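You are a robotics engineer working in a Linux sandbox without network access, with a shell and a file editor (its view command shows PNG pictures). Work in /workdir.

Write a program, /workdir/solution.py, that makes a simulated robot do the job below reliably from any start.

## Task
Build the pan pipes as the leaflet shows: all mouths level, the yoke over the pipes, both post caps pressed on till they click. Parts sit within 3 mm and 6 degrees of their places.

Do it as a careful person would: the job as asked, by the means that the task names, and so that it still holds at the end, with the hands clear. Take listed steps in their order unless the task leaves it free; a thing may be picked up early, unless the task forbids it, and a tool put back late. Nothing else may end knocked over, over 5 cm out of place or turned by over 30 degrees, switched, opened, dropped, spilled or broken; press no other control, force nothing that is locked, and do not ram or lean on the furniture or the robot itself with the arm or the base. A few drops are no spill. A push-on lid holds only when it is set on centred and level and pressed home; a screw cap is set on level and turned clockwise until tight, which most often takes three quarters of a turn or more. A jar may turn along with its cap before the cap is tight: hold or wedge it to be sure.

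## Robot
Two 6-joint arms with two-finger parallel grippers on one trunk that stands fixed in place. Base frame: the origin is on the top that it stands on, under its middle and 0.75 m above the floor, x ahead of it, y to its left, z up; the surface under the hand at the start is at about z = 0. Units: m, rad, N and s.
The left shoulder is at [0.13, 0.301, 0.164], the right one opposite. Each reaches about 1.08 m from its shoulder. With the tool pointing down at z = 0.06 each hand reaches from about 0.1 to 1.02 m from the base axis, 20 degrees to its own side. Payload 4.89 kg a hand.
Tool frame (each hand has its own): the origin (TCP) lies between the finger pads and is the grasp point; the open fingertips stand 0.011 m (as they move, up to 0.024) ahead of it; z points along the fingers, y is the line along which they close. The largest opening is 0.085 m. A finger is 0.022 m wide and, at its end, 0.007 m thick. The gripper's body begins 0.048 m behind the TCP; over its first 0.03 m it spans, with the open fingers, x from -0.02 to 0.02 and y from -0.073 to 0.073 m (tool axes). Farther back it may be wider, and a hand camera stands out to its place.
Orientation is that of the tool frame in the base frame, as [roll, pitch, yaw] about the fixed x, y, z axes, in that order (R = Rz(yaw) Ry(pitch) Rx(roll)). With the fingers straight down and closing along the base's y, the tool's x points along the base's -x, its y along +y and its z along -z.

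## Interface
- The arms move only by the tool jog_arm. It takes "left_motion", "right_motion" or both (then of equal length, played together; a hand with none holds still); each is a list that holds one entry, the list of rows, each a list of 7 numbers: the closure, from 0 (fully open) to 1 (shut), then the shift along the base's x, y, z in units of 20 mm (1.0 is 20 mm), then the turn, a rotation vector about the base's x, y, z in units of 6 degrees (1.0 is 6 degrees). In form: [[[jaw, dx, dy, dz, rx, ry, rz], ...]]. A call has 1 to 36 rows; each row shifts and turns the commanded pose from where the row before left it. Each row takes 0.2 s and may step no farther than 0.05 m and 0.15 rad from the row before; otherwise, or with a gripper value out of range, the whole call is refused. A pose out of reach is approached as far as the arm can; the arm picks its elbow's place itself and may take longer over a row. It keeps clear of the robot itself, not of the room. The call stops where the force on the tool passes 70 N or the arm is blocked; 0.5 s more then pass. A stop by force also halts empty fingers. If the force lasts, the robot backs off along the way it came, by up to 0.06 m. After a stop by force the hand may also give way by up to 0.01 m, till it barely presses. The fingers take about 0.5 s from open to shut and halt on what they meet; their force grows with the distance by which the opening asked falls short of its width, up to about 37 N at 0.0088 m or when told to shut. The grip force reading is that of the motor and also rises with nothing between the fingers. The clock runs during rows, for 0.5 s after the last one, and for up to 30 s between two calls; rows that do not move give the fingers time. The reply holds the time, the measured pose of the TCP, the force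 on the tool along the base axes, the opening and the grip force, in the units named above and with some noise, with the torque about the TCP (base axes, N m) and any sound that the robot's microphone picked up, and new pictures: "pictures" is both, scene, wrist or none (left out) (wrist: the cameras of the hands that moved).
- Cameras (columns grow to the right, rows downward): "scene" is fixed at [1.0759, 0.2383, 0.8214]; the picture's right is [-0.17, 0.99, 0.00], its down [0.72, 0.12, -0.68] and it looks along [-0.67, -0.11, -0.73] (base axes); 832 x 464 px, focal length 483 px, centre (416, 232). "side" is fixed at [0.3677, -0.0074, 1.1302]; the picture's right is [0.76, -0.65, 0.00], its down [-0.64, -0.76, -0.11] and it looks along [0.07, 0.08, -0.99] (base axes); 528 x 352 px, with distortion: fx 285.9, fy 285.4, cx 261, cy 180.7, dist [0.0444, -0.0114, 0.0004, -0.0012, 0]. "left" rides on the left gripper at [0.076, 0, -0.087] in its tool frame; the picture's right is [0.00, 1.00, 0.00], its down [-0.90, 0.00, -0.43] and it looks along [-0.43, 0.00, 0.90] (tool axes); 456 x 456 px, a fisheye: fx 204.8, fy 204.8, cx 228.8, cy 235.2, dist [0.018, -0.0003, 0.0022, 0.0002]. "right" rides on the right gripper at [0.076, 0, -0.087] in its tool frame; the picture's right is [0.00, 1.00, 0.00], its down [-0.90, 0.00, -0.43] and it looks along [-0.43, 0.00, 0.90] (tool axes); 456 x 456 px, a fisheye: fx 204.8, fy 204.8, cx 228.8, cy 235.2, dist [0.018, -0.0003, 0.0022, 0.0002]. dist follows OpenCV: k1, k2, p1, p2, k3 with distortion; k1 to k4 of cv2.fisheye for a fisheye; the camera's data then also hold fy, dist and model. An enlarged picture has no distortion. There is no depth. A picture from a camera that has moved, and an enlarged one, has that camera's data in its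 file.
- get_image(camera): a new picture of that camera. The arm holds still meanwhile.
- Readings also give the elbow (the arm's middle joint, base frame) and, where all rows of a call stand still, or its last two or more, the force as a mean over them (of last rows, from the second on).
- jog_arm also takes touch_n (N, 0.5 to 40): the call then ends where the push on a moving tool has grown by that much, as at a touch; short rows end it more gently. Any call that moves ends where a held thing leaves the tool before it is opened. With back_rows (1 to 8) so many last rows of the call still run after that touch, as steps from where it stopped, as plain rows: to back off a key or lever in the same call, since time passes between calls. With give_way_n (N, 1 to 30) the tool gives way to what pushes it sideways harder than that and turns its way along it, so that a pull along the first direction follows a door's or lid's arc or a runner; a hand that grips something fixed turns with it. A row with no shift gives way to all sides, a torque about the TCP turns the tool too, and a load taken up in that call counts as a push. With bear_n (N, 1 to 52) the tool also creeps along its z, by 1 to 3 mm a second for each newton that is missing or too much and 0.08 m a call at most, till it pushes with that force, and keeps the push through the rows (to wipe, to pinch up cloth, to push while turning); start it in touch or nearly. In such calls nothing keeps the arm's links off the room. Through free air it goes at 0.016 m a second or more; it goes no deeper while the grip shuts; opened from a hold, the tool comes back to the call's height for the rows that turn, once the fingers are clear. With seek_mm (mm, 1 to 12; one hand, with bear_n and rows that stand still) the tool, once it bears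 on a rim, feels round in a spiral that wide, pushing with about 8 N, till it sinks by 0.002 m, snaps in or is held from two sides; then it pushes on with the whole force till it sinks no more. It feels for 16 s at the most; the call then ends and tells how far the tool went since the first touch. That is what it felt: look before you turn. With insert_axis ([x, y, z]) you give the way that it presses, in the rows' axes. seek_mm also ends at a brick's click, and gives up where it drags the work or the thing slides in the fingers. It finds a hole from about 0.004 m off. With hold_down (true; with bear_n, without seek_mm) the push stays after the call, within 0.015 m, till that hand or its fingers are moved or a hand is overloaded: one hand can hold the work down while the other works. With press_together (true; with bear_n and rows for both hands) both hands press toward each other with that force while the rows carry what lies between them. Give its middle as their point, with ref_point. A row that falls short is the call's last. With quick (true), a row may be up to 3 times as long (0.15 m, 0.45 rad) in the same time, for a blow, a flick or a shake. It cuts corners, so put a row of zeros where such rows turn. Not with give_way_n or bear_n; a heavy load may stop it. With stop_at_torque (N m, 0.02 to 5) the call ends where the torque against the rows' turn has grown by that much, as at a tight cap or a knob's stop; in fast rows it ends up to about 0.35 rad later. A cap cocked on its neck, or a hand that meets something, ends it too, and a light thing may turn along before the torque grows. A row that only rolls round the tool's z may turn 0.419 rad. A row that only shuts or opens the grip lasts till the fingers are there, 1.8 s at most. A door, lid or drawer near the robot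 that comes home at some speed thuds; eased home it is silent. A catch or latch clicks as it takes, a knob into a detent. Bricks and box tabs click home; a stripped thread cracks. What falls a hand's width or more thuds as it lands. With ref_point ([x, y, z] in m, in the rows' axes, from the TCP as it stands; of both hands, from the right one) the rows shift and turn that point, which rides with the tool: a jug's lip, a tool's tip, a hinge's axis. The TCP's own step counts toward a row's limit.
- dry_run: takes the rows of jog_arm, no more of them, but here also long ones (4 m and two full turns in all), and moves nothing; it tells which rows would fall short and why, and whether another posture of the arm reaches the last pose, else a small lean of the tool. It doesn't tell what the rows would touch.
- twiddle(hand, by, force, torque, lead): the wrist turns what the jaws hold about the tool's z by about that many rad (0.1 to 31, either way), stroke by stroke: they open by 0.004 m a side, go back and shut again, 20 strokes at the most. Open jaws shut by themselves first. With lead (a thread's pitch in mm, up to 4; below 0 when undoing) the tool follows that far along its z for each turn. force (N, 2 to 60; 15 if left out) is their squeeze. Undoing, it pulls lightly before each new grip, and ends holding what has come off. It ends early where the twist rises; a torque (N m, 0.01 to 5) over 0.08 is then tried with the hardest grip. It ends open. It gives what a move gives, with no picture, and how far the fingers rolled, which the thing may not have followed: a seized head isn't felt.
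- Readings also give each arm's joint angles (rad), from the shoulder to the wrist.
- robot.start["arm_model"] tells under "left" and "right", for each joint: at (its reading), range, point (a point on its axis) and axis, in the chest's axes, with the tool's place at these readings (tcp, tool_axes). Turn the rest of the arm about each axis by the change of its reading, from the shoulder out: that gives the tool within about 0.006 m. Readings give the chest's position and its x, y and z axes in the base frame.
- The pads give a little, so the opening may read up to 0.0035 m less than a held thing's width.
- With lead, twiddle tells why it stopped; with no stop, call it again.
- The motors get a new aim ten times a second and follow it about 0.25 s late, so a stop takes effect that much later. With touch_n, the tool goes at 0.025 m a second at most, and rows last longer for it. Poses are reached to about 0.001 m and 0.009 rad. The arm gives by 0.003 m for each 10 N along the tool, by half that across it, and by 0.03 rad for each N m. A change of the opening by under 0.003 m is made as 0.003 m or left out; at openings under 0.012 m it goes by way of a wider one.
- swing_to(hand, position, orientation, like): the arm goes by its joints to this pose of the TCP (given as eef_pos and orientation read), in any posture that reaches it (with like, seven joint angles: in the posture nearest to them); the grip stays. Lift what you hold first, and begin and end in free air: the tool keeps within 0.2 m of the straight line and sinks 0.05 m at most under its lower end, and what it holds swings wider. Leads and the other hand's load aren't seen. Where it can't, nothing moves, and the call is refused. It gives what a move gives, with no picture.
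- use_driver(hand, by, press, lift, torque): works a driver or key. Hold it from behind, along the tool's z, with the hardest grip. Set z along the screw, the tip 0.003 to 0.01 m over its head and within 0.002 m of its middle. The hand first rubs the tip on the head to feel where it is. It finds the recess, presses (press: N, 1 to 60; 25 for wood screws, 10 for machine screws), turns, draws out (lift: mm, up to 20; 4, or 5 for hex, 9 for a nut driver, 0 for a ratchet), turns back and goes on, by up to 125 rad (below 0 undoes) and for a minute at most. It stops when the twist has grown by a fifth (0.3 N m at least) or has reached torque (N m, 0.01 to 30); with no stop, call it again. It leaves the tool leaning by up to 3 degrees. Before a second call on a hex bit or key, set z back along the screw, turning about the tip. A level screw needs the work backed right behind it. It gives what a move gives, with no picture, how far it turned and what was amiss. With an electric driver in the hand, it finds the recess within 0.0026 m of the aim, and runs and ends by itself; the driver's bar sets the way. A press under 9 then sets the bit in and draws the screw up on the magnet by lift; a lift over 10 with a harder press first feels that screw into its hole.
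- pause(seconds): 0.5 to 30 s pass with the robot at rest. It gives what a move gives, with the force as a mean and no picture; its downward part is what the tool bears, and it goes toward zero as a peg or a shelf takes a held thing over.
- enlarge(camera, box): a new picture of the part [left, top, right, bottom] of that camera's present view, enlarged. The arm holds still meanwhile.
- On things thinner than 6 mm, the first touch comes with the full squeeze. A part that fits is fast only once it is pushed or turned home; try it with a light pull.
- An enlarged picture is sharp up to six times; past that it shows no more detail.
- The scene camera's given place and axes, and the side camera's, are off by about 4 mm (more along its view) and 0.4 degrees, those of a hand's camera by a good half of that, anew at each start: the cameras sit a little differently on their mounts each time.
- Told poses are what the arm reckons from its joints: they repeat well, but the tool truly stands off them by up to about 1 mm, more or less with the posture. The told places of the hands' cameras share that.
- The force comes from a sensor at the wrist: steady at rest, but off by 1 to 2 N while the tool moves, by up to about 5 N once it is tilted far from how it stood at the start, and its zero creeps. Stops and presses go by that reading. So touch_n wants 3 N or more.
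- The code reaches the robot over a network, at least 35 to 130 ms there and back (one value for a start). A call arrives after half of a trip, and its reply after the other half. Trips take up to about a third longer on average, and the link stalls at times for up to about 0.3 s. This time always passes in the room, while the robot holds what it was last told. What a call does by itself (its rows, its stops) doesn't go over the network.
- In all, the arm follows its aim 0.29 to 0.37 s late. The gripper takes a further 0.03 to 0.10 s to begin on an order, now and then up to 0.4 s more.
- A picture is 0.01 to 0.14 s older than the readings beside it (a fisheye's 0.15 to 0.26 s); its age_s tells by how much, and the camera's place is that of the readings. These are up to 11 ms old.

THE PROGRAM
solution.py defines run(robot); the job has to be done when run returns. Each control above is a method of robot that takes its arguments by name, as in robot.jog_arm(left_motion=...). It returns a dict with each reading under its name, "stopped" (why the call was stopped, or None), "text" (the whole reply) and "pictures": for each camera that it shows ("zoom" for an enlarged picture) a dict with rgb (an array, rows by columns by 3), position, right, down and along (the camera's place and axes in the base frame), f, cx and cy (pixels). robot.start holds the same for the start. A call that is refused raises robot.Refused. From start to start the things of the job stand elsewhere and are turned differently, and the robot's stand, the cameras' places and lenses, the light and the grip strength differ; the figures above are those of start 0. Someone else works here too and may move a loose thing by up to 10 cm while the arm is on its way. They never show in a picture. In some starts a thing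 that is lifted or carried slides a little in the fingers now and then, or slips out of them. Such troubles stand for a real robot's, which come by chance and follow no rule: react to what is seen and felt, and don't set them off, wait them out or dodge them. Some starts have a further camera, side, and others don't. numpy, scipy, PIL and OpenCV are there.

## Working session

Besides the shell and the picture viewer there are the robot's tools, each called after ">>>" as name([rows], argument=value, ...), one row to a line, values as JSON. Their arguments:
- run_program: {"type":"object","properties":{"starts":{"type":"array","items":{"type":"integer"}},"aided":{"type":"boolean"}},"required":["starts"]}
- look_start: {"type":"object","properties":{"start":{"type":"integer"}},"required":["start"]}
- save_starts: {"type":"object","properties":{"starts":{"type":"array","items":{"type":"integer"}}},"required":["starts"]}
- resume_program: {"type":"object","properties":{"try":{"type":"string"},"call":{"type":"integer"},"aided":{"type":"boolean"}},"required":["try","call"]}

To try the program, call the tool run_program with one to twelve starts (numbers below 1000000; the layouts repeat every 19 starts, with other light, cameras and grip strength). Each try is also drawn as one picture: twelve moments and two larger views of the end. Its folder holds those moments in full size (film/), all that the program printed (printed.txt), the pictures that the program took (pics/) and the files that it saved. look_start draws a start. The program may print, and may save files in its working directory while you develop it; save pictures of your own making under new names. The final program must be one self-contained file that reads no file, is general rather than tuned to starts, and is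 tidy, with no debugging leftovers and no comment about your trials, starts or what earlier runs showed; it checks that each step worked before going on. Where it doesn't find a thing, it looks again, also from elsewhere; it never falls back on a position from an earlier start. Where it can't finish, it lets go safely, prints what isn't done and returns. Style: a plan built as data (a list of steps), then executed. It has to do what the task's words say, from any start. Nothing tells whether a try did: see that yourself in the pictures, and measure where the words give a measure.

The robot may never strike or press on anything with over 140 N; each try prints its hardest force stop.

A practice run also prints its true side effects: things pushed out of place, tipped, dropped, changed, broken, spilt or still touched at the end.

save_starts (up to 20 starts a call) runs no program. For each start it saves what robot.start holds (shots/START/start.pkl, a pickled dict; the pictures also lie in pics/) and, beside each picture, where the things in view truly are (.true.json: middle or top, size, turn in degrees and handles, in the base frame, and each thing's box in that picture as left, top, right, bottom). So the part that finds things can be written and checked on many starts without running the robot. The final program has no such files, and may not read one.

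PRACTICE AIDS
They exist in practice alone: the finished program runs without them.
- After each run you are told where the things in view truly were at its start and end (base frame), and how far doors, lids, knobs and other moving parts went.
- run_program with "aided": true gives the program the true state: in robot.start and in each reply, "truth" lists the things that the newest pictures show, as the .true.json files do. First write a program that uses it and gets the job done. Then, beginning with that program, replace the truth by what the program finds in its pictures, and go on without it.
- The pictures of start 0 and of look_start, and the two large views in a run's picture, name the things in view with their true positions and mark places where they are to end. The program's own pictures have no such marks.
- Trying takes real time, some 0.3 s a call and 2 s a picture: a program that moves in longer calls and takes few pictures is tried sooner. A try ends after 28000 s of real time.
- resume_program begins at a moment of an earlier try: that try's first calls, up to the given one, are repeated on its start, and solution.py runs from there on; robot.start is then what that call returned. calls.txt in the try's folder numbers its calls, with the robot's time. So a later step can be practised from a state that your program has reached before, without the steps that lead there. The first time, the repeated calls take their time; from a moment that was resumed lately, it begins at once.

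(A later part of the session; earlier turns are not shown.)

View /workdir/v/m0.png

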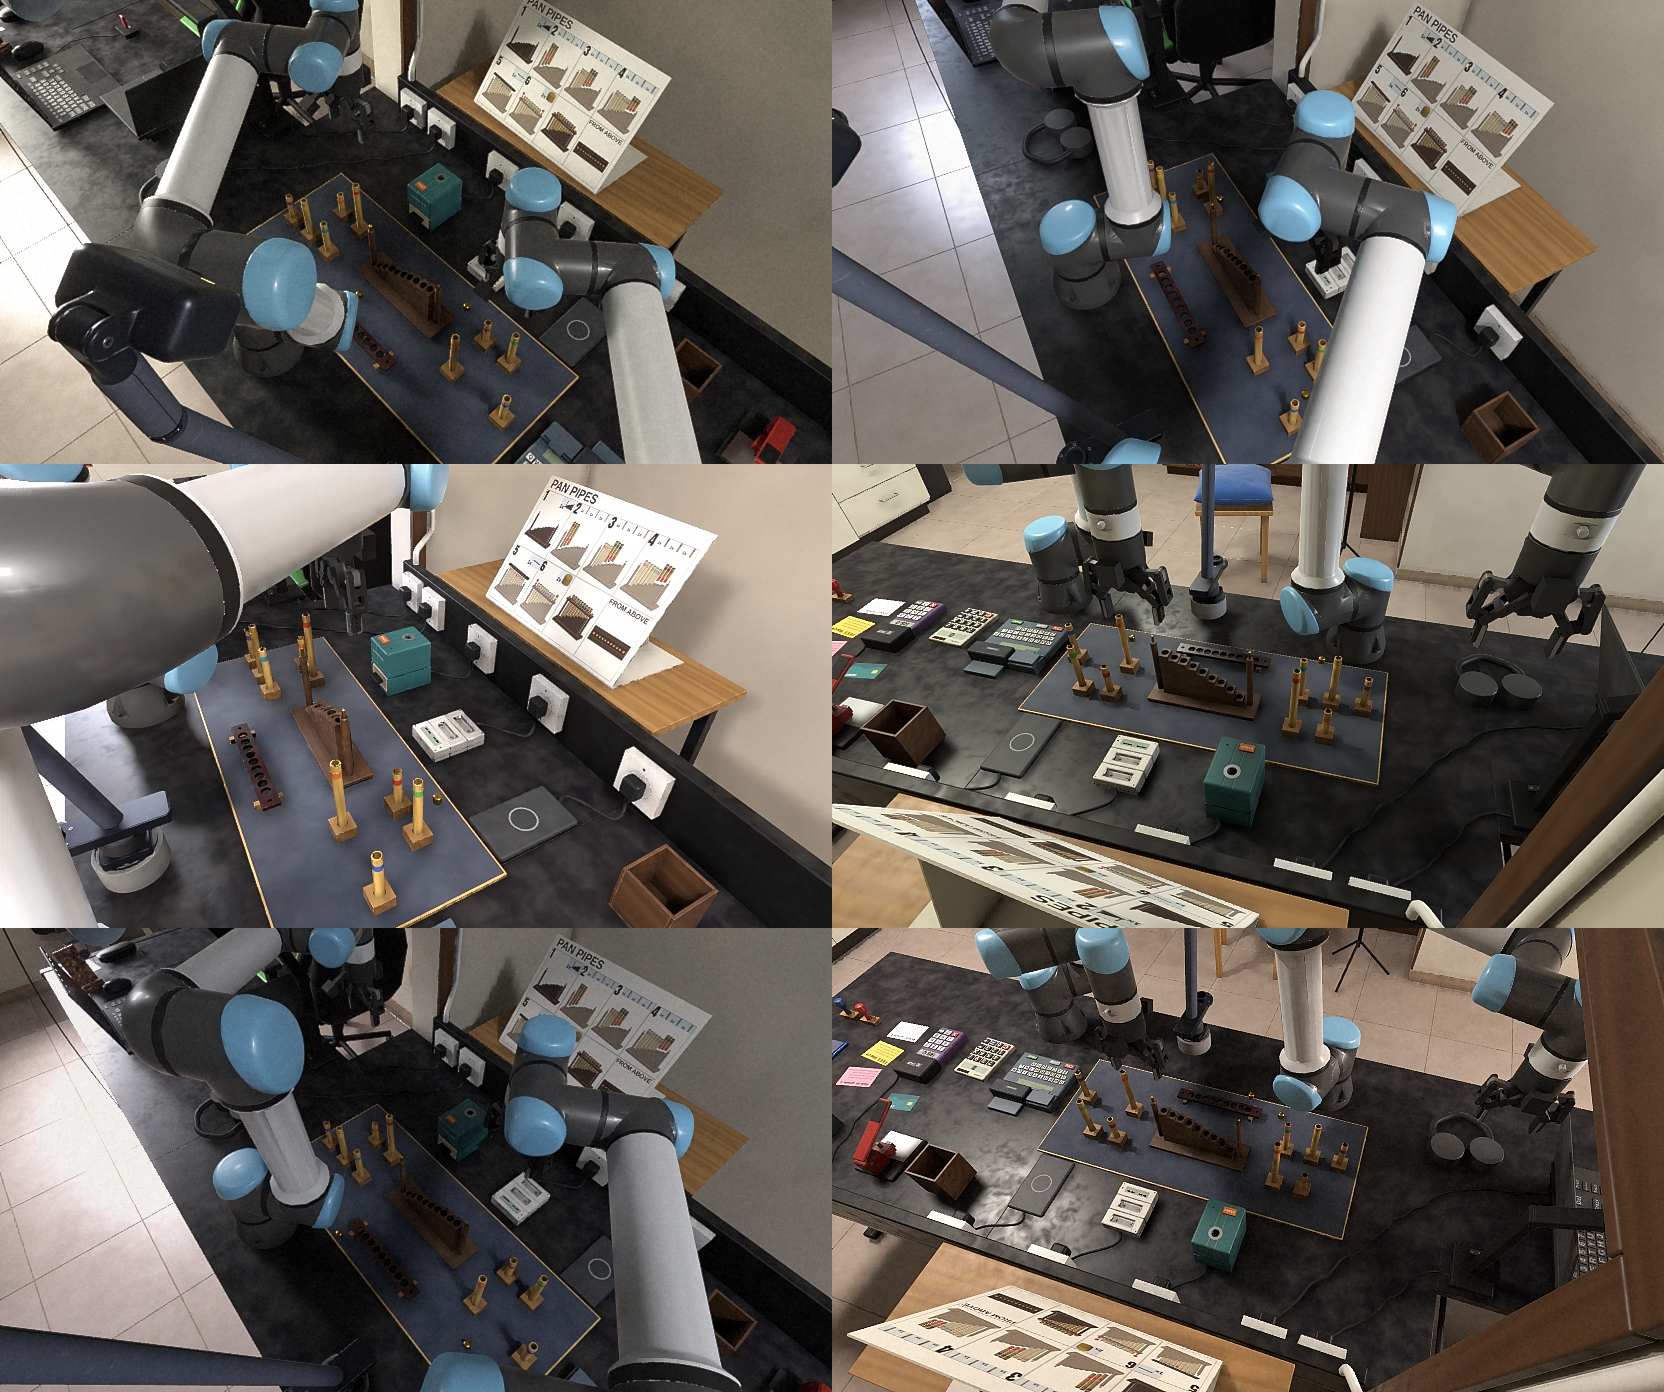

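View /workdir/v/m1.png

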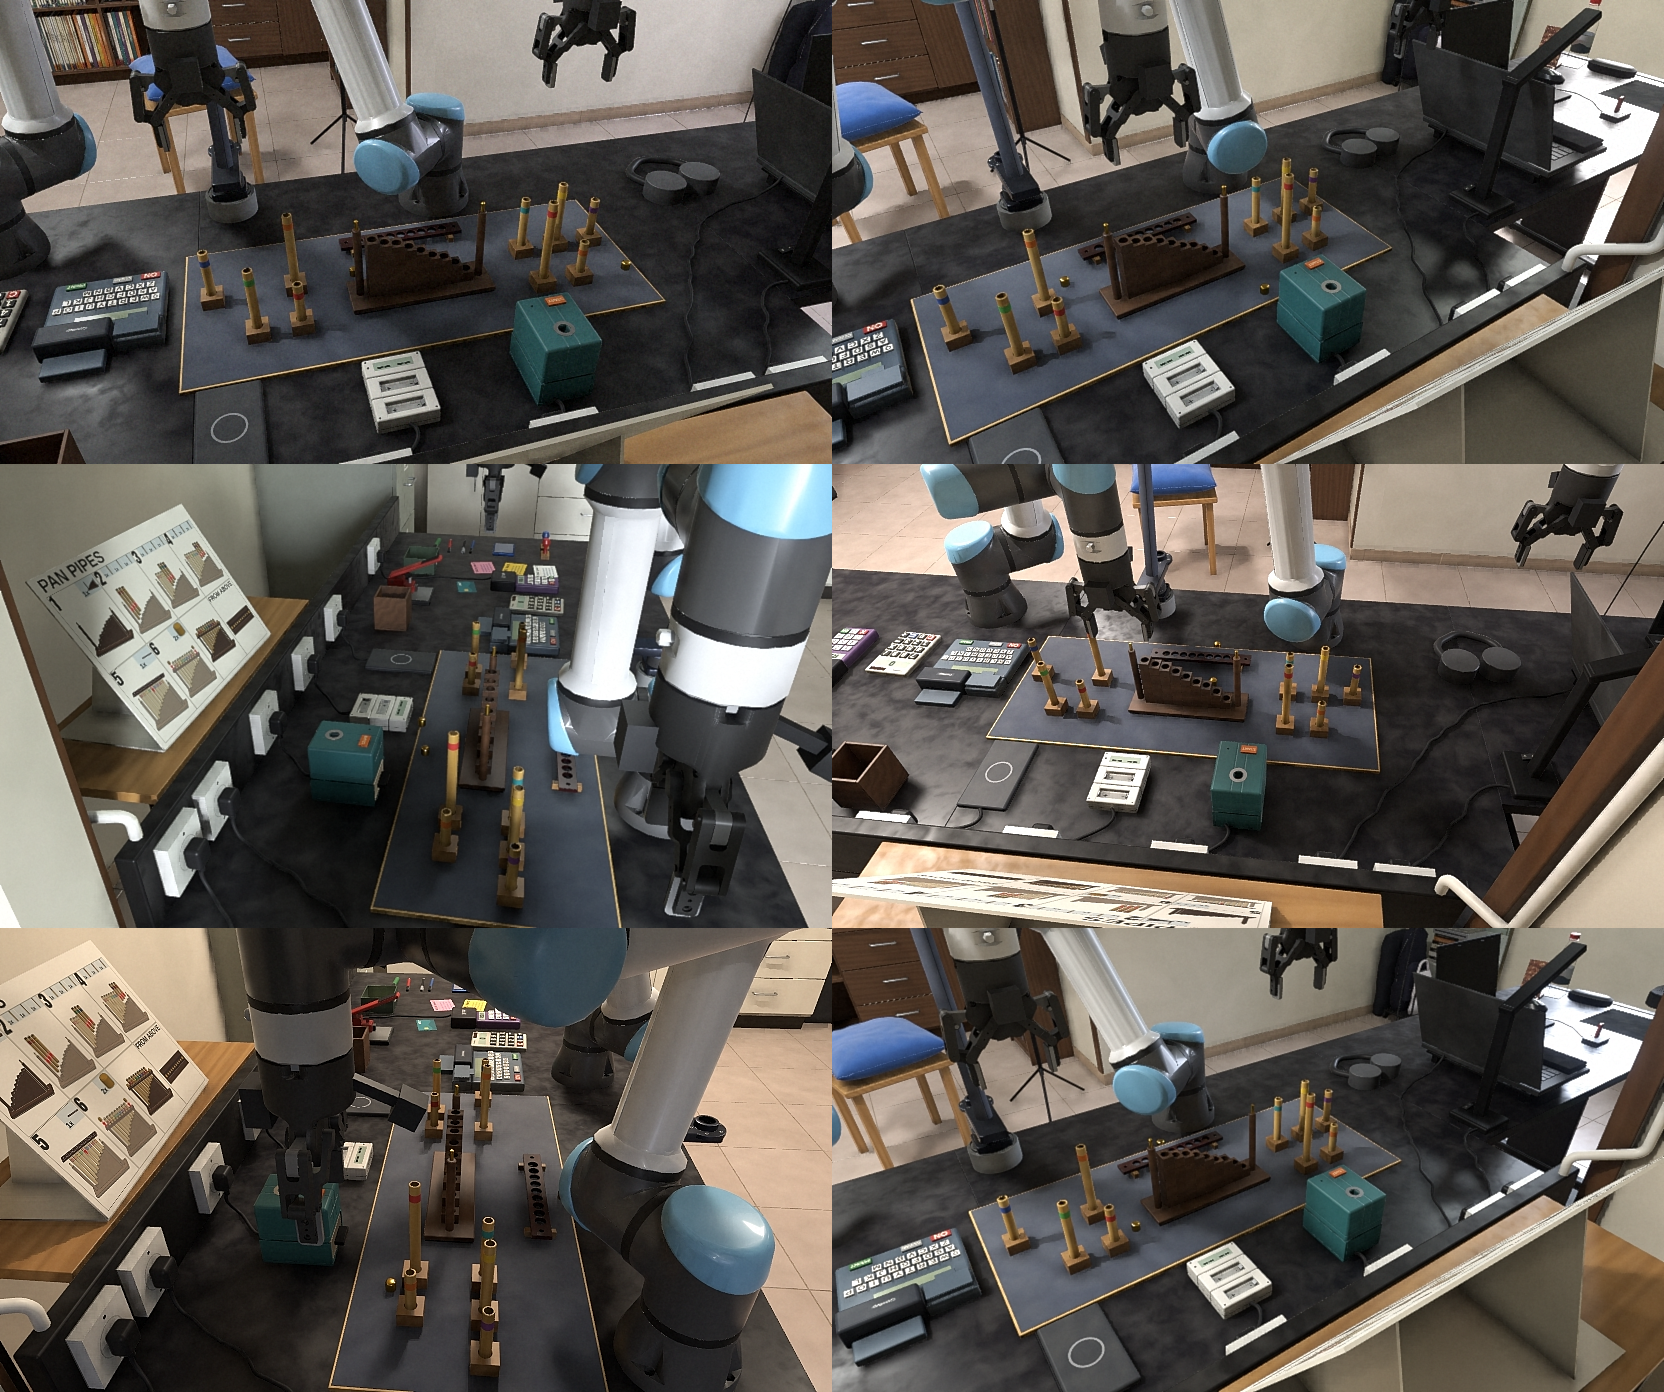

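View /workdir/v/m2.png

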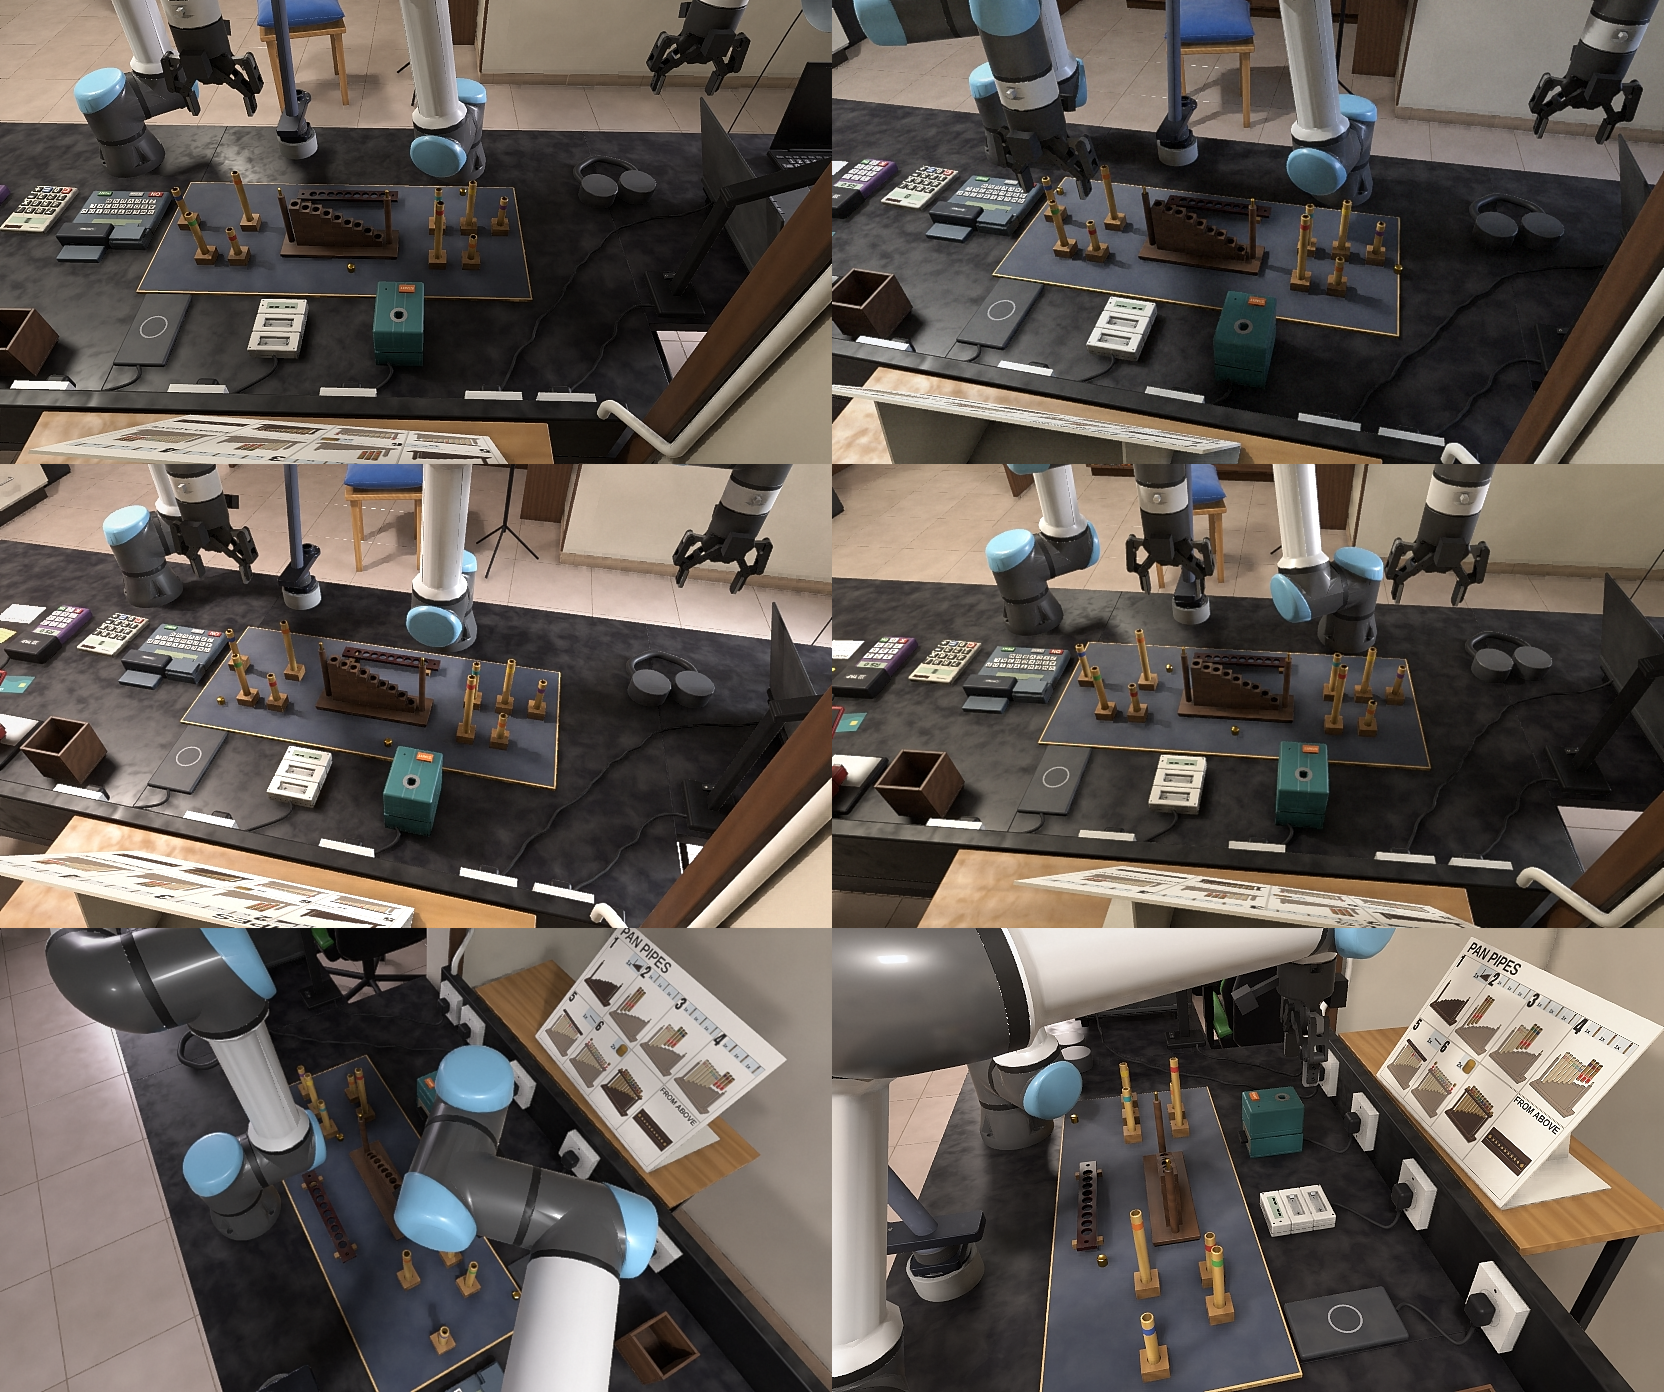

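```bash
cd /workdir; cat > lib0.py <<'E'
import numpy as np, cv2, pickle
from scipy.spatial.transform import Rotation as Rot
def down(yaw):
    # camera side points along heading `yaw` (tool x)
    c,s=np.cos(yaw),np.sin(yaw)
    return np.array([[c,s,0],[s,-c,0],[0,0,-1.]])
class Bot:
    def __init__(s,robot):
        s.r=robot; s.last=dict(robot.start); s.jaw={'left':0.,'right':0.}; s.n=0
    def pose(s,h):
        return np.array(s.last[h+'_eef_pos']),Rot.from_euler('xyz',s.last[h+'_orientation']).as_matrix()
    def jog(s,h,rows,**k):
        r=s.r.jog_arm(**{h+'_motion':[[list(map(float,x)) for x in rows]]},**k); s.last.update(r)
        if r['stopped']: print('STOP',r['stopped'])
        return r
    def move(s,h,p,R=None,step=0.04,jaw=None,**k):
        p0,R0=s.pose(h)
        if R is None: R=R0
        if jaw is not None: s.jaw[h]=jaw
        d=np.array(p)-p0; w=Rot.from_matrix(R@R0.T).as_rotvec()
        n=int(max(1,np.ceil(np.linalg.norm(d)/step),np.ceil(np.linalg.norm(w)/0.14)))
        row=[s.jaw[h],*(d/n/0.02),*(w/n/np.radians(6))]
        while n>0:
            r=s.jog(h,[row]*min(n,36),**k); n-=36
            if r['stopped']: break
        return r
    def save(s,name,r,h=None):
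        for c,p in r['pictures'].items():
            q=dict(p); q['state']={k:v for k,v in s.last.items() if k not in('pictures','text','arm_model')}
            pickle.dump(q,open(f'{name}.pkl','wb'))
            print(name,c,p['rgb'].shape,{k:v for k,v in p.items() if k!='rgb'})
    def pic(s,name,cam):
        r=s.r.get_image(camera=cam); s.save(name,r); return r['pictures'][cam]
    def zoom(s,name,cam,box):
        r=s.r.enlarge(camera=cam,box=[int(b) for b in box]); s.save(name,r); return r['pictures']['zoom']
def project(c,P):
    P=np.atleast_2d(P)-c['position']; X=np.stack([P@c['right'],P@c['down'],P@c['along']],-1)
    if c.get('model')=='fisheye':
        r=np.hypot(X[:,0],X[:,1]); t=np.arctan2(r,X[:,2]); k=c['dist']
        td=t*(1+k[0]*t**2+k[1]*t**4+k[2]*t**6+k[3]*t**8); u=X[:,:2]*(td/np.maximum(r,1e-9))[:,None]
    else: u=X[:,:2]/X[:,2:]
    return u*[c['f'],c.get('fy',c['f'])]+[c['cx'],c['cy']]
E
cat > solution.py <<'E'
import sys; sys.path.insert(0,'/workdir')
exec(open('/workdir/lib0.py').read())
def run(robot):
    b=Bot(robot)
    b.zoom('leaf1','scene',[540,0,832,260])
    b.zoom('leaf2','scene',[560,20,700,130])
    b.zoom('leaf3','scene',[660,50,820,170])
    b.zoom('leaf4','scene',[540,90,700,220])
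    y0=0.11
    r=b.move('right',[0.4,-0.35,0.35]); print(r['text'])
    r=b.move('left',[0.44,y0,0.30],down(np.pi)); print(r['text'])
    c=b.pic('l1','left')
    for n,P,w in [('z1',[0.36,y0,0.1],90),('z2',[0.36,y0+0.07,0.07],38),('z3',[0.36,y0-0.08,0.14],45),('z4',[0.215,y0,0.03],65)]:
        u=project(c,P)[0]; b.zoom(n,'left',[max(0,u[0]-w),max(0,u[1]-w),u[0]+w,u[1]+w])
    r=b.move('left',[0.56,y0,0.22],down(0)); print(r['text'])
    c=b.pic('l2','left')
    for n,P,w in [('z5',[0.36,y0,0.1],110)]:
        u=project(c,P)[0]; b.zoom(n,'left',[max(0,u[0]-w),max(0,u[1]-w),u[0]+w,u[1]+w])
E
```

```text
(no output)
```

>>> run_program(starts=[18], aided=true)

```text
start 18: the program ran to its end; ended at 12 s after 14 calls; force stops 0; side effects: none; picture: runs/002_start18/film.png
truly, at the start (base frame, m): do pipe middle [0.405, 0.32, 0.096], turned -90.0 degrees; re pipe middle [0.305, -0.1, 0.087], turned -90.0 degrees; mi pipe middle [0.305, 0.39, 0.079], turned -90.0 degrees; fa pipe middle [0.405, -0.17, 0.075], turned -90.0 degrees; sol pipe middle [0.305, 0.32, 0.069], turned -90.0 degrees; la pipe middle [0.305, -0.24, 0.063], turned -90.0 degrees; si pipe middle [0.305, 0.46, 0.057], turned -90.0 degrees; high do pipe middle [0.405, -0.1, 0.055], turned -90.0 degrees; high re pipe middle [0.405, 0.39, 0.051], turned -90.0 degrees; pipe yoke middle [0.215, 0.11, 0.025], turned -90.0 degrees; post cap middle [0.182, 0.415, 0.017], turned 78.0 degrees; post cap middle [0.238, -0.032, 0.017], turned -41.0 degrees; battery charger plug middle [0.745, -0.05, 0.075], turned -90.0 degrees; bar lamp arm middle [0.475, 0.896, 0.322], turned to -0.0 degrees (shut 0.0, open 50.0); battery charger middle [0.578, 0.02, 0.014], turned -90.0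 degrees; bar lamp middle [0.475, 0.795, 0.142], turned 0.0 degrees
truly, at the end (base frame, m): do pipe middle [0.405, 0.32, 0.096], turned -90.0 degrees; re pipe middle [0.305, -0.1, 0.087], turned -90.0 degrees; mi pipe middle [0.305, 0.39, 0.079], turned -90.0 degrees; fa pipe middle [0.405, -0.17, 0.075], turned -90.0 degrees; sol pipe middle [0.305, 0.32, 0.069], turned -90.0 degrees; la pipe middle [0.305, -0.24, 0.063], turned -90.0 degrees; si pipe middle [0.305, 0.46, 0.057], turned -90.0 degrees; high do pipe middle [0.405, -0.1, 0.055], turned -90.0 degrees; high re pipe middle [0.405, 0.39, 0.051], turned -90.0 degrees; pipe yoke middle [0.215, 0.11, 0.025], turned -90.0 degrees; post cap middle [0.182, 0.415, 0.017], turned 78.0 degrees; post cap middle [0.238, -0.032, 0.017], turned -41.0 degrees; electric pencil sharpener start key middle [0.555, 0.262, 0.112], slid to -0.0 (shut 0.0, open 0.003); battery charger front bay spring middle [0.575, 0.045, 0.024], slid to -0.0 (shut 0.0, open 0.003); electric pencil sharpener middle [0.59, 0.25, 0.055], turned -90.0 degrees; battery charger middle [0.578, 0.02, 0.014], turned -90.0 degrees
truly, parts that move: bar lamp arm turns from 0 (shut) to 50 (open) degrees: -0 at the start, -0 to -0 on the way, -0 at the end; label printer battery cover turns from 0 (shut) to 115 (open) degrees: 0 at the start, 0 to 0 on the way, 0 at the end; electric pencil sharpener start key slides from 0 (shut) to 3 (open) mm: -0 at the start, -0 to -0 on the way, -0 at the end; electric pencil sharpener shavings drawer slides from 0 (shut) to 70 (open) mm: 0 at the start, 0 to 0 on the way, 0 at the end; battery charger front bay spring slides from 0 (shut) to 3 (open) mm: -0 at the start, -0 to -0 on the way, -0 at the end
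, 'right': array([-5.e-04,  1.e+00, -1.e-03]), 'down': array([0.9018, 0.001 , 0.4322]), 'along': array([ 4.322e-01, -7.000e-04, -9.018e-01]), 'f': 341.1, 'cx': 230.3, 'cy': 464.5, 'age_s': 0.24}
z2 zoom (456, 456, 3) {'position': array([0.3644, 0.1108, 0.3876]), 'right': array([-5.0e-04,  1.0e+00, -1.3e-03]), 'down': array([0.9018, 0.0011, 0.4322]), 'along': array([ 4.322e-01, -9.000e-04, -9.018e-01]), 'f': 890.4, 'cx': -10.6, 'cy': 701.6, 'age_s': 0.23}
z3 zoom (456, 456, 3) {'position': array([0.3644, 0.1108, 0.3876]), 'right': array([-5.0e-04,  1.0e+00, -1.4e-03]), 'down': array([0.9018, 0.0012, 0.4322]), 'along': array([ 0.4322, -0.0011, -0.9018]), 'f': 693.5, 'cx': 521.7, 'cy': 622.5, 'age_s': 0.243}
z4 zoom (456, 456, 3) {'position': array([0.3644, 0.1109, 0.3876]), 'right': array([-5.0e-04,  1.0e+00, -1.5e-03]), 'down': array([0.9018, 0.0012, 0.4322]), 'along': array([ 0.4322, -0.0011, -0.9018]), 'f': 106.3, 'cx': 227.8, 'cy': 227.8, 'age_s': 0.222}
time: 11.7
left_eef_pos: [0.545, 0.1107, 0.2299]
left_orientation: [3.138, 0.0, -0.417]
left_contact_force: [0.1, 0.1, 0.0]
left_wrist_torque: [0.0, 0.01, 0.0]
left_grip_width: 0.0851
left_grip_force: 0.1
left_joint angles: [0.332, 0.195, 0.0, 1.656, 1.852, 1.567, 3.056]
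left_elbow: [0.1361, 0.3858, 0.581]
left hand out of reach, approached as far as the arm can: row 21 (row 21: joint 6 at its end (1 is at the shoulder); short by 0.006 m and 0.14 rad)
right_eef_pos: [0.3999, -0.3505, 0.3497]
right_orientation: [-3.141, 0.0, 3.141]
right_contact_force: [0.2, -0.1, -0.1]
right_wrist_torque: [0.01, 0.04, -0.01]
right_grip_width: 0.0851
right_grip_force: 0.1
right_joint angles: [-0.195, -0.412, 0.0, 1.885, 1.473, 1.571, -0.195]
right_elbow: [-0.1062, -0.38, 0.553]
left joints allow a turn about the tool's z of: [6.109, 0.0]
chest position: [0.0002, 0.0, 0.1641]
chest axes: [[1.0, 0.0, 0.0], [0.0, 1.0, 0.0], [0.0, 0.0, 1.0]]
l2 left (456, 456, 3) {'position': array([0.6138, 0.0799, 0.3173]), 'right': array([-0.4049, -0.9144,  0.0037]), 'down': array([-0.825 ,  0.3671,  0.4296]), 'along': array([-0.3942,  0.1709, -0.903 ]), 'f': 204.8, 'cx': 228.8, 'cy': 235.2, 'fy': 204.8, 'dist': array([ 0.018 , -0.0003,  0.0022,  0.0002]), 'model': 'fisheye', 'age_s': 0.227}
z5 zoom (456, 456, 3) {'position': array([0.6138, 0.0798, 0.3173]), 'right': array([-0.4052, -0.9143,  0.0037]), 'down': array([-0.825 ,  0.3673,  0.4295]), 'along': array([-0.3941,  0.171 , -0.9031]), 'f': 175.9, 'cx': 78.5, 'cy': 78.5, 'age_s': 0.23}
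```

```bash
cd /workdir; ls runs/002_start18 runs/002_start18/pics; cat runs/002_start18/calls.txt; head -c 2500 runs/002_start18/printed.txt
```

```text
runs/002_start18:
calls.txt
film
film.png
l1.pkl
l2.pkl
leaf1.pkl
leaf2.pkl
leaf3.pkl
leaf4.pkl
pics
printed.txt
solution.py
z1.pkl
z2.pkl
z3.pkl
z4.pkl
z5.pkl

runs/002_start18/pics:
000_left.json
000_left.png
000_right.json
000_right.png
000_scene.json
000_scene.png
000_side.json
000_side.png
001_zoom.json
001_zoom.png
002_zoom.json
002_zoom.png
003_zoom.json
003_zoom.png
004_zoom.json
004_zoom.png
008_left.json
008_left.png
009_zoom.json
009_zoom.png
010_zoom.json
010_zoom.png
011_zoom.json
011_zoom.png
012_zoom.json
012_zoom.png
015_left.json
015_left.png
016_zoom.json
016_zoom.png
1 0.1 s enlarge
2 0.1 s enlarge
3 0.2 s enlarge
4 0.3 s enlarge
5 3.0 s jog_arm
6 6.4 s jog_arm
7 6.5 s get_image
8 6.5 s enlarge
9 6.6 s enlarge
10 6.7 s enlarge
11 6.8 s enlarge
12 11.7 s jog_arm
13 11.8 s get_image
14 11.8 s enlarge
leaf1 zoom (464, 832, 3) {'position': array([ 0.3367, -0.6884,  0.6771]), 'right': array([ 0.9773, -0.2119,  0.    ]), 'down': array([-0.1268, -0.5848, -0.8012]), 'along': array([ 0.1698,  0.783 , -0.5983]), 'f': 999.4, 'cx': 89.6, 'cy': 414.0, 'age_s': 0.036}
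leaf2 zoom (464, 832, 3) {'position': array([ 0.3367, -0.6884,  0.6771]), 'right': array([ 0.9773, -0.2119,  0.    ]), 'down': array([-0.1268, -0.5848, -0.8012]), 'along': array([ 0.1698,  0.783 , -0.5983]), 'f': 2362.2, 'cx': -486.7, 'cy': 894.3, 'age_s': 0.049}
leaf3 zoom (464, 832, 3) {'position': array([ 0.3367, -0.6884,  0.6771]), 'right': array([ 0.9773, -0.2119,  0.    ]), 'down': array([-0.1268, -0.5848, -0.8012]), 'along': array([ 0.1698,  0.783 , -0.5983]), 'f': 2165.3, 'cx': -776.5, 'cy': 703.7, 'age_s': 0.052}
leaf4 zoom (464, 832, 3) {'position': array([ 0.3367, -0.6884,  0.6771]), 'right': array([ 0.9773, -0.2119,  0.    ]), 'down': array([-0.1268, -0.5848, -0.8012]), 'along': array([ 0.1698,  0.783 , -0.5983]), 'f': 1998.7, 'cx': -312.1, 'cy': 506.8, 'age_s': 0.031}
time: 3.0
left_eef_pos: [0.486, 0.5937, 0.3148]
left_orientation: [3.14, 0.002, 3.142]
left_contact_force: [-0.2, 0.0, 0.3]
left_wrist_torque: [0.0, -0.02, -0.01]
left_grip_width: 0.0851
left_grip_force: 0.0
left_joint angles: [-0.682, -0.12, 0.0, 1.766, 1.648, 1.571, -0.682]
left_elbow: [0.0249, 0.382, 0.5858]
right_eef_pos: [0.3994, -0.3501, 0.3499]
right_orientation: [3.137, 0.002, -3.141]
right_contact_force: [0.0, -0.2, -0.1]
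right_wrist_torque: [0.04, 0.01, -0.01]
right_grip_width: 0.0851
right_grip_force: 0.1
right_joint angles: [-0.197, -0.414, 0.0, 1.887, 1.473, 1.566, -0.197]
right_elbow: [-0.1062, -0.38, 0.553]
right joints allow a turn about the tool's z of: [3.142, -2.793]
chest position: [0.0002, 0.0, 0.1641]
chest axes: [[1.0, -0.0001, 0.0], [0.0001, 1.0, 0.0], [0.0, 0.0, 1.0]]
time: 6.4
left_eef_pos: [0.4397, 0.1097, 0.3006]
left_orientation: [3.141, 0.002, 3.142]
left_contact_force: [0.1, 0.5, 0.0]
left_wrist_torque: [-0.06, 0.01, -0.01]
left_grip_width: 0.0851
left_grip_force: 0.0
left_joint angles: [0.408, -0.042, 0.0, 1.731, 1.689, 1.573, 0.408]
left_elbow: [0.041, 0.4209, 0.589]
right_eef_pos: [0.3999, -0.3506, 0.3497]
right_orientation: [-3.141, 0.0, 3.141]
right_contact_force: [0.2, 0.0, -0.2]
right_wrist_torque: [0.0, 0.03, -0.01]
right_grip_width: 0.0851
right_grip_force: 0.1
right_joint angles: [-0.195, -0.412, 0.0, 1.885, 1.473, 1.571, -0.195]
right_elbow: [-0.1062, -0.38, 0.553]
left joints allow
```

```bash
cd /workdir; cat > mont.py <<'E'
import sys,cv2,numpy as np,glob
def mont(files,out,cols,scale=1.0):
    ims=[cv2.imread(f) if isinstance(f,str) else f for f in files]
    h=max(i.shape[0] for i in ims); w=max(i.shape[1] for i in ims)
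    ims=[cv2.copyMakeBorder(i,0,h-i.shape[0],0,w-i.shape[1],cv2.BORDER_CONSTANT) for i in ims]
    while len(ims)%cols: ims.append(np.zeros_like(ims[0]))
    m=np.vstack([np.hstack(ims[i:i+cols]) for i in range(0,len(ims),cols)])
    if scale!=1: m=cv2.resize(m,None,fx=scale,fy=scale,interpolation=cv2.INTER_CUBIC if scale>1 else cv2.INTER_AREA)
    cv2.imwrite(out,m)
if __name__=='__main__':
    mont(sys.argv[4:],sys.argv[1],int(sys.argv[2]),float(sys.argv[3]))
E
P=runs/002_start18/pics; python3 mont.py v/a.png 2 1 $P/00[1-4]_zoom.png; python3 mont.py v/b.png 4 1 $P/008_left.png $P/009_zoom.png $P/01[0-2]_zoom.png $P/015_left.png $P/016_zoom.png
```

```text
(no output)
```

View /workdir/v/a.png

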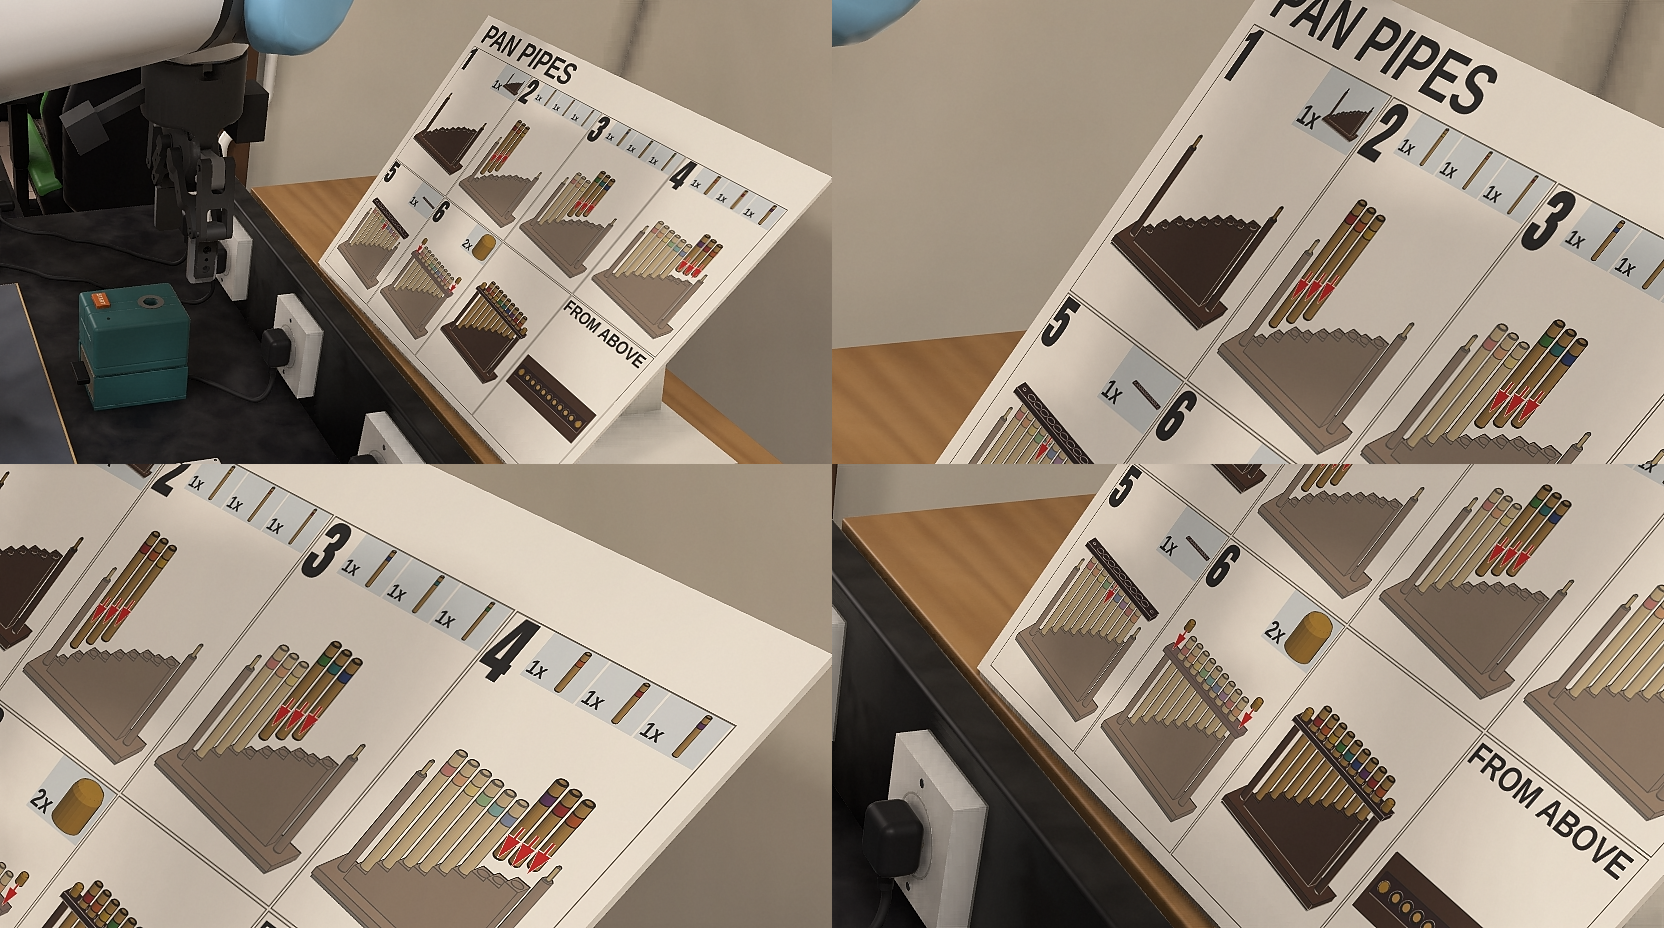

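View /workdir/v/b.png

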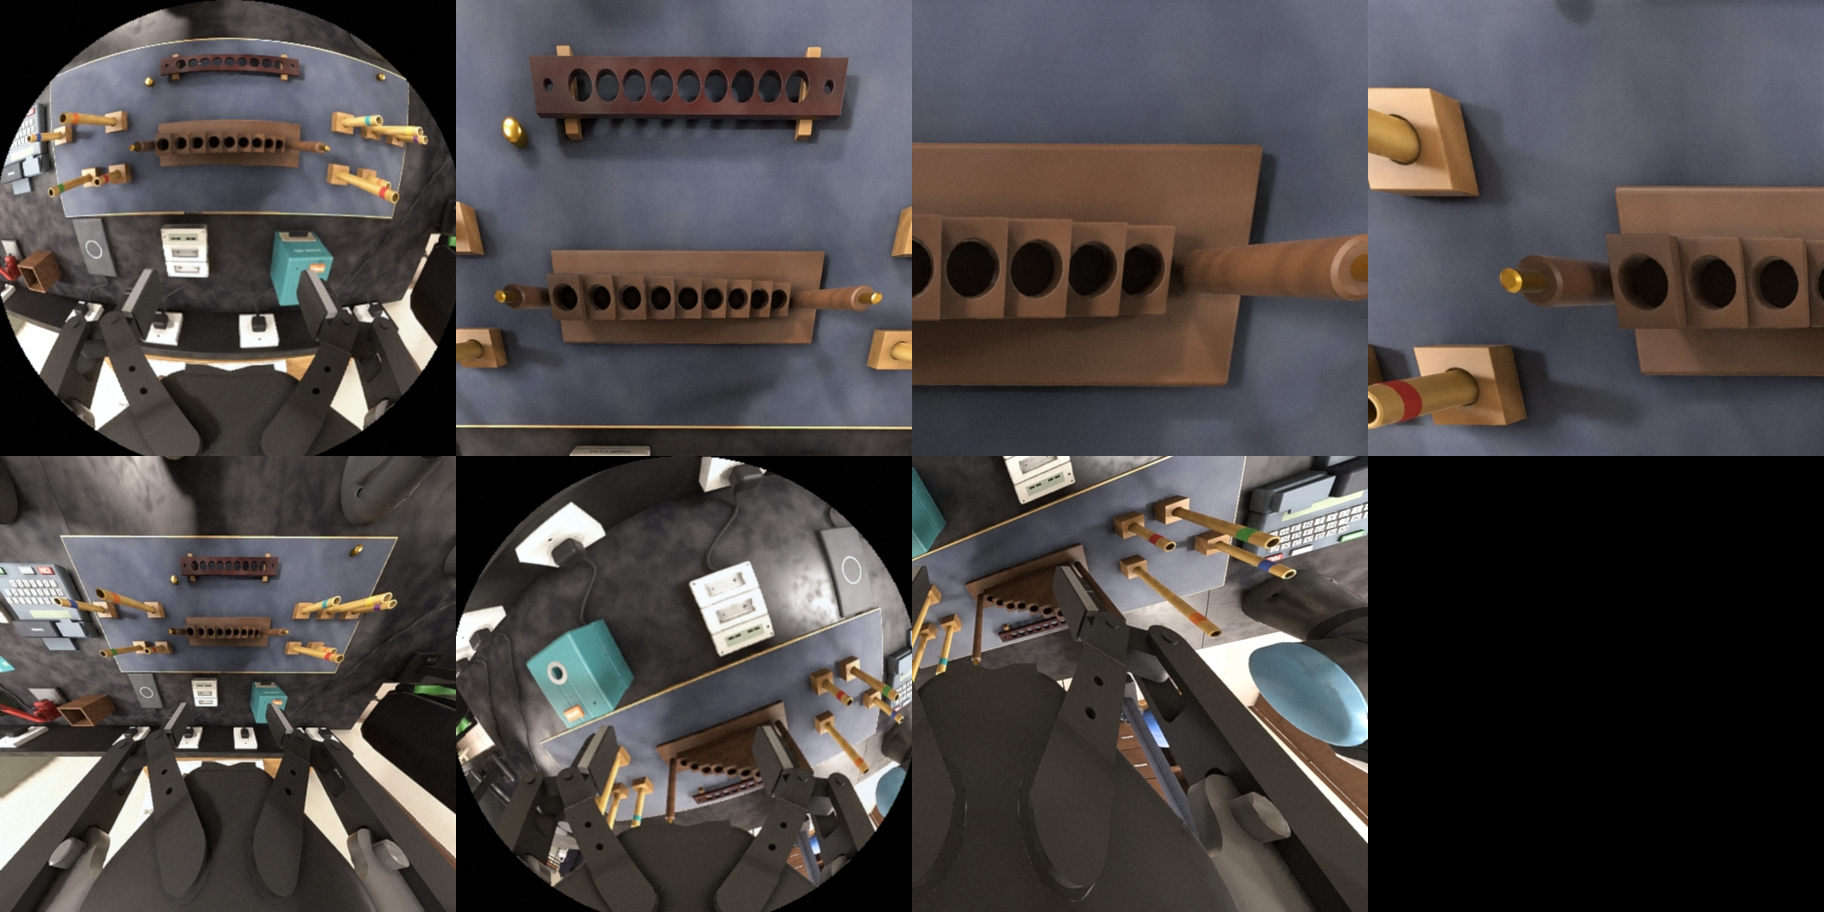

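```bash
cd /workdir; cat >> lib0.py <<'E'
def zoom_at(b,name,h,P,rad):
    p,R=b.pose(h); c=dict(b.r.start['pictures'][h])
    Rc=np.array([[0,1,0],[-0.902,0,-0.432],[-0.432,0,0.902]])@R.T
    c.update(position=p+R@[0.076,0,-0.087],right=Rc[0],down=Rc[1],along=Rc[2])
    u=project(c,P)[0]; w=c['f']*rad/np.linalg.norm(np.array(P)-c['position'])
    return b.zoom(name,h,[max(0,u[0]-w),max(0,u[1]-w),min(456,u[0]+w),min(456,u[1]+w)])
def dry(b,h,p,R,via=()):
    p0,R0=b.pose(h); rows=[]
    for q,Q in [*via,(p,R)]:
        rows.append([0.,*((np.array(q)-p0)/0.02),*(Rot.from_matrix(Q@R0.T).as_rotvec()/np.radians(6))]); p0,R0=np.array(q),Q
    r=b.r.dry_run(**{h+'_motion':[[list(map(float,x)) for x in rows]]})
    return r
E
cat > solution.py <<'E'
exec(open('/workdir/lib0.py').read())
def run(robot):
    b=Bot(robot); y0=0.11
    b.move('right',[0.4,-0.35,0.35])
    k=0
    for hd,dx,dy,z in [(180,0.03,0,0.27),(270,0,0.03,0.27),(225,0.03,0.03,0.33),(135,0.03,-0.03,0.27),(90,0,-0.03,0.27),(180,0.08,0,0.22),(180,-0.02,0,0.22)]:
        b.move('left',[0.36+dx,y0+dy,z],down(np.radians(hd))); robot.pause(seconds=1.0)
        b.last.update(robot.pause(seconds=0.5))
        zoom_at(b,f'a{k}','left',[0.36,y0+0.06,0.09],0.075); k+=1
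        zoom_at(b,f'a{k}','left',[0.36,y0-0.06,0.14],0.065); k+=1
    b.move('left',[0.30,y0,0.22],down(np.pi)); b.last.update(robot.pause(seconds=1.0))
    zoom_at(b,'y0','left',[0.215,y0+0.06,0.03],0.07);zoom_at(b,'y1','left',[0.215,y0-0.06,0.03],0.07)
    zoom_at(b,'c0','left',[0.238,-0.032,0.017],0.03)
    b.move('left',[0.305,-0.1,0.22],down(1.5*np.pi)); b.last.update(robot.pause(seconds=1.0))
    zoom_at(b,'p0','left',[0.305,-0.1,0.165],0.02)
    sc=robot.start['pictures']['scene']
    def side(n):
        u=project(sc,b.pose('left')[0]+[0,0,0.09])[0]; b.zoom(n,'scene',[u[0]-170,u[1]-110,u[0]+170,u[1]+100])
    b.move('left',[0.48,-0.05,0.22],down(np.pi)); side('g0')
    b.move('left',[0.48,-0.05,0.22],down(1.5*np.pi)); side('g1')
    b.move('left',[0.48,-0.05,0.22],down(1.5*np.pi),jaw=0.7);b.last.update(robot.pause(seconds=1.0)); side('g2')
    print(b.last['left_grip_width'])
    b.move('left',[0.5,0.3,0.35],down(np.pi)); b.move('left',[0.45,0.6,0.35],down(np.pi))
    for P in [(0.16,0.347),(0.184,0.433),(0.147,0.316),(0.146,0.188),(0.157,0.232)]:
        for hd in (180,270,90):
            for h in('right','left'):
                r=dry(b,h,[*P,0.02],down(np.radians(hd)),[([*P,0.25],down(np.radians(hd)))])
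                print(h,P,hd,r['text'][:400].replace('\n',' | '))
    print({k:v for k,v in r.items() if k!='text'})
E
```

```text
(no output)
```

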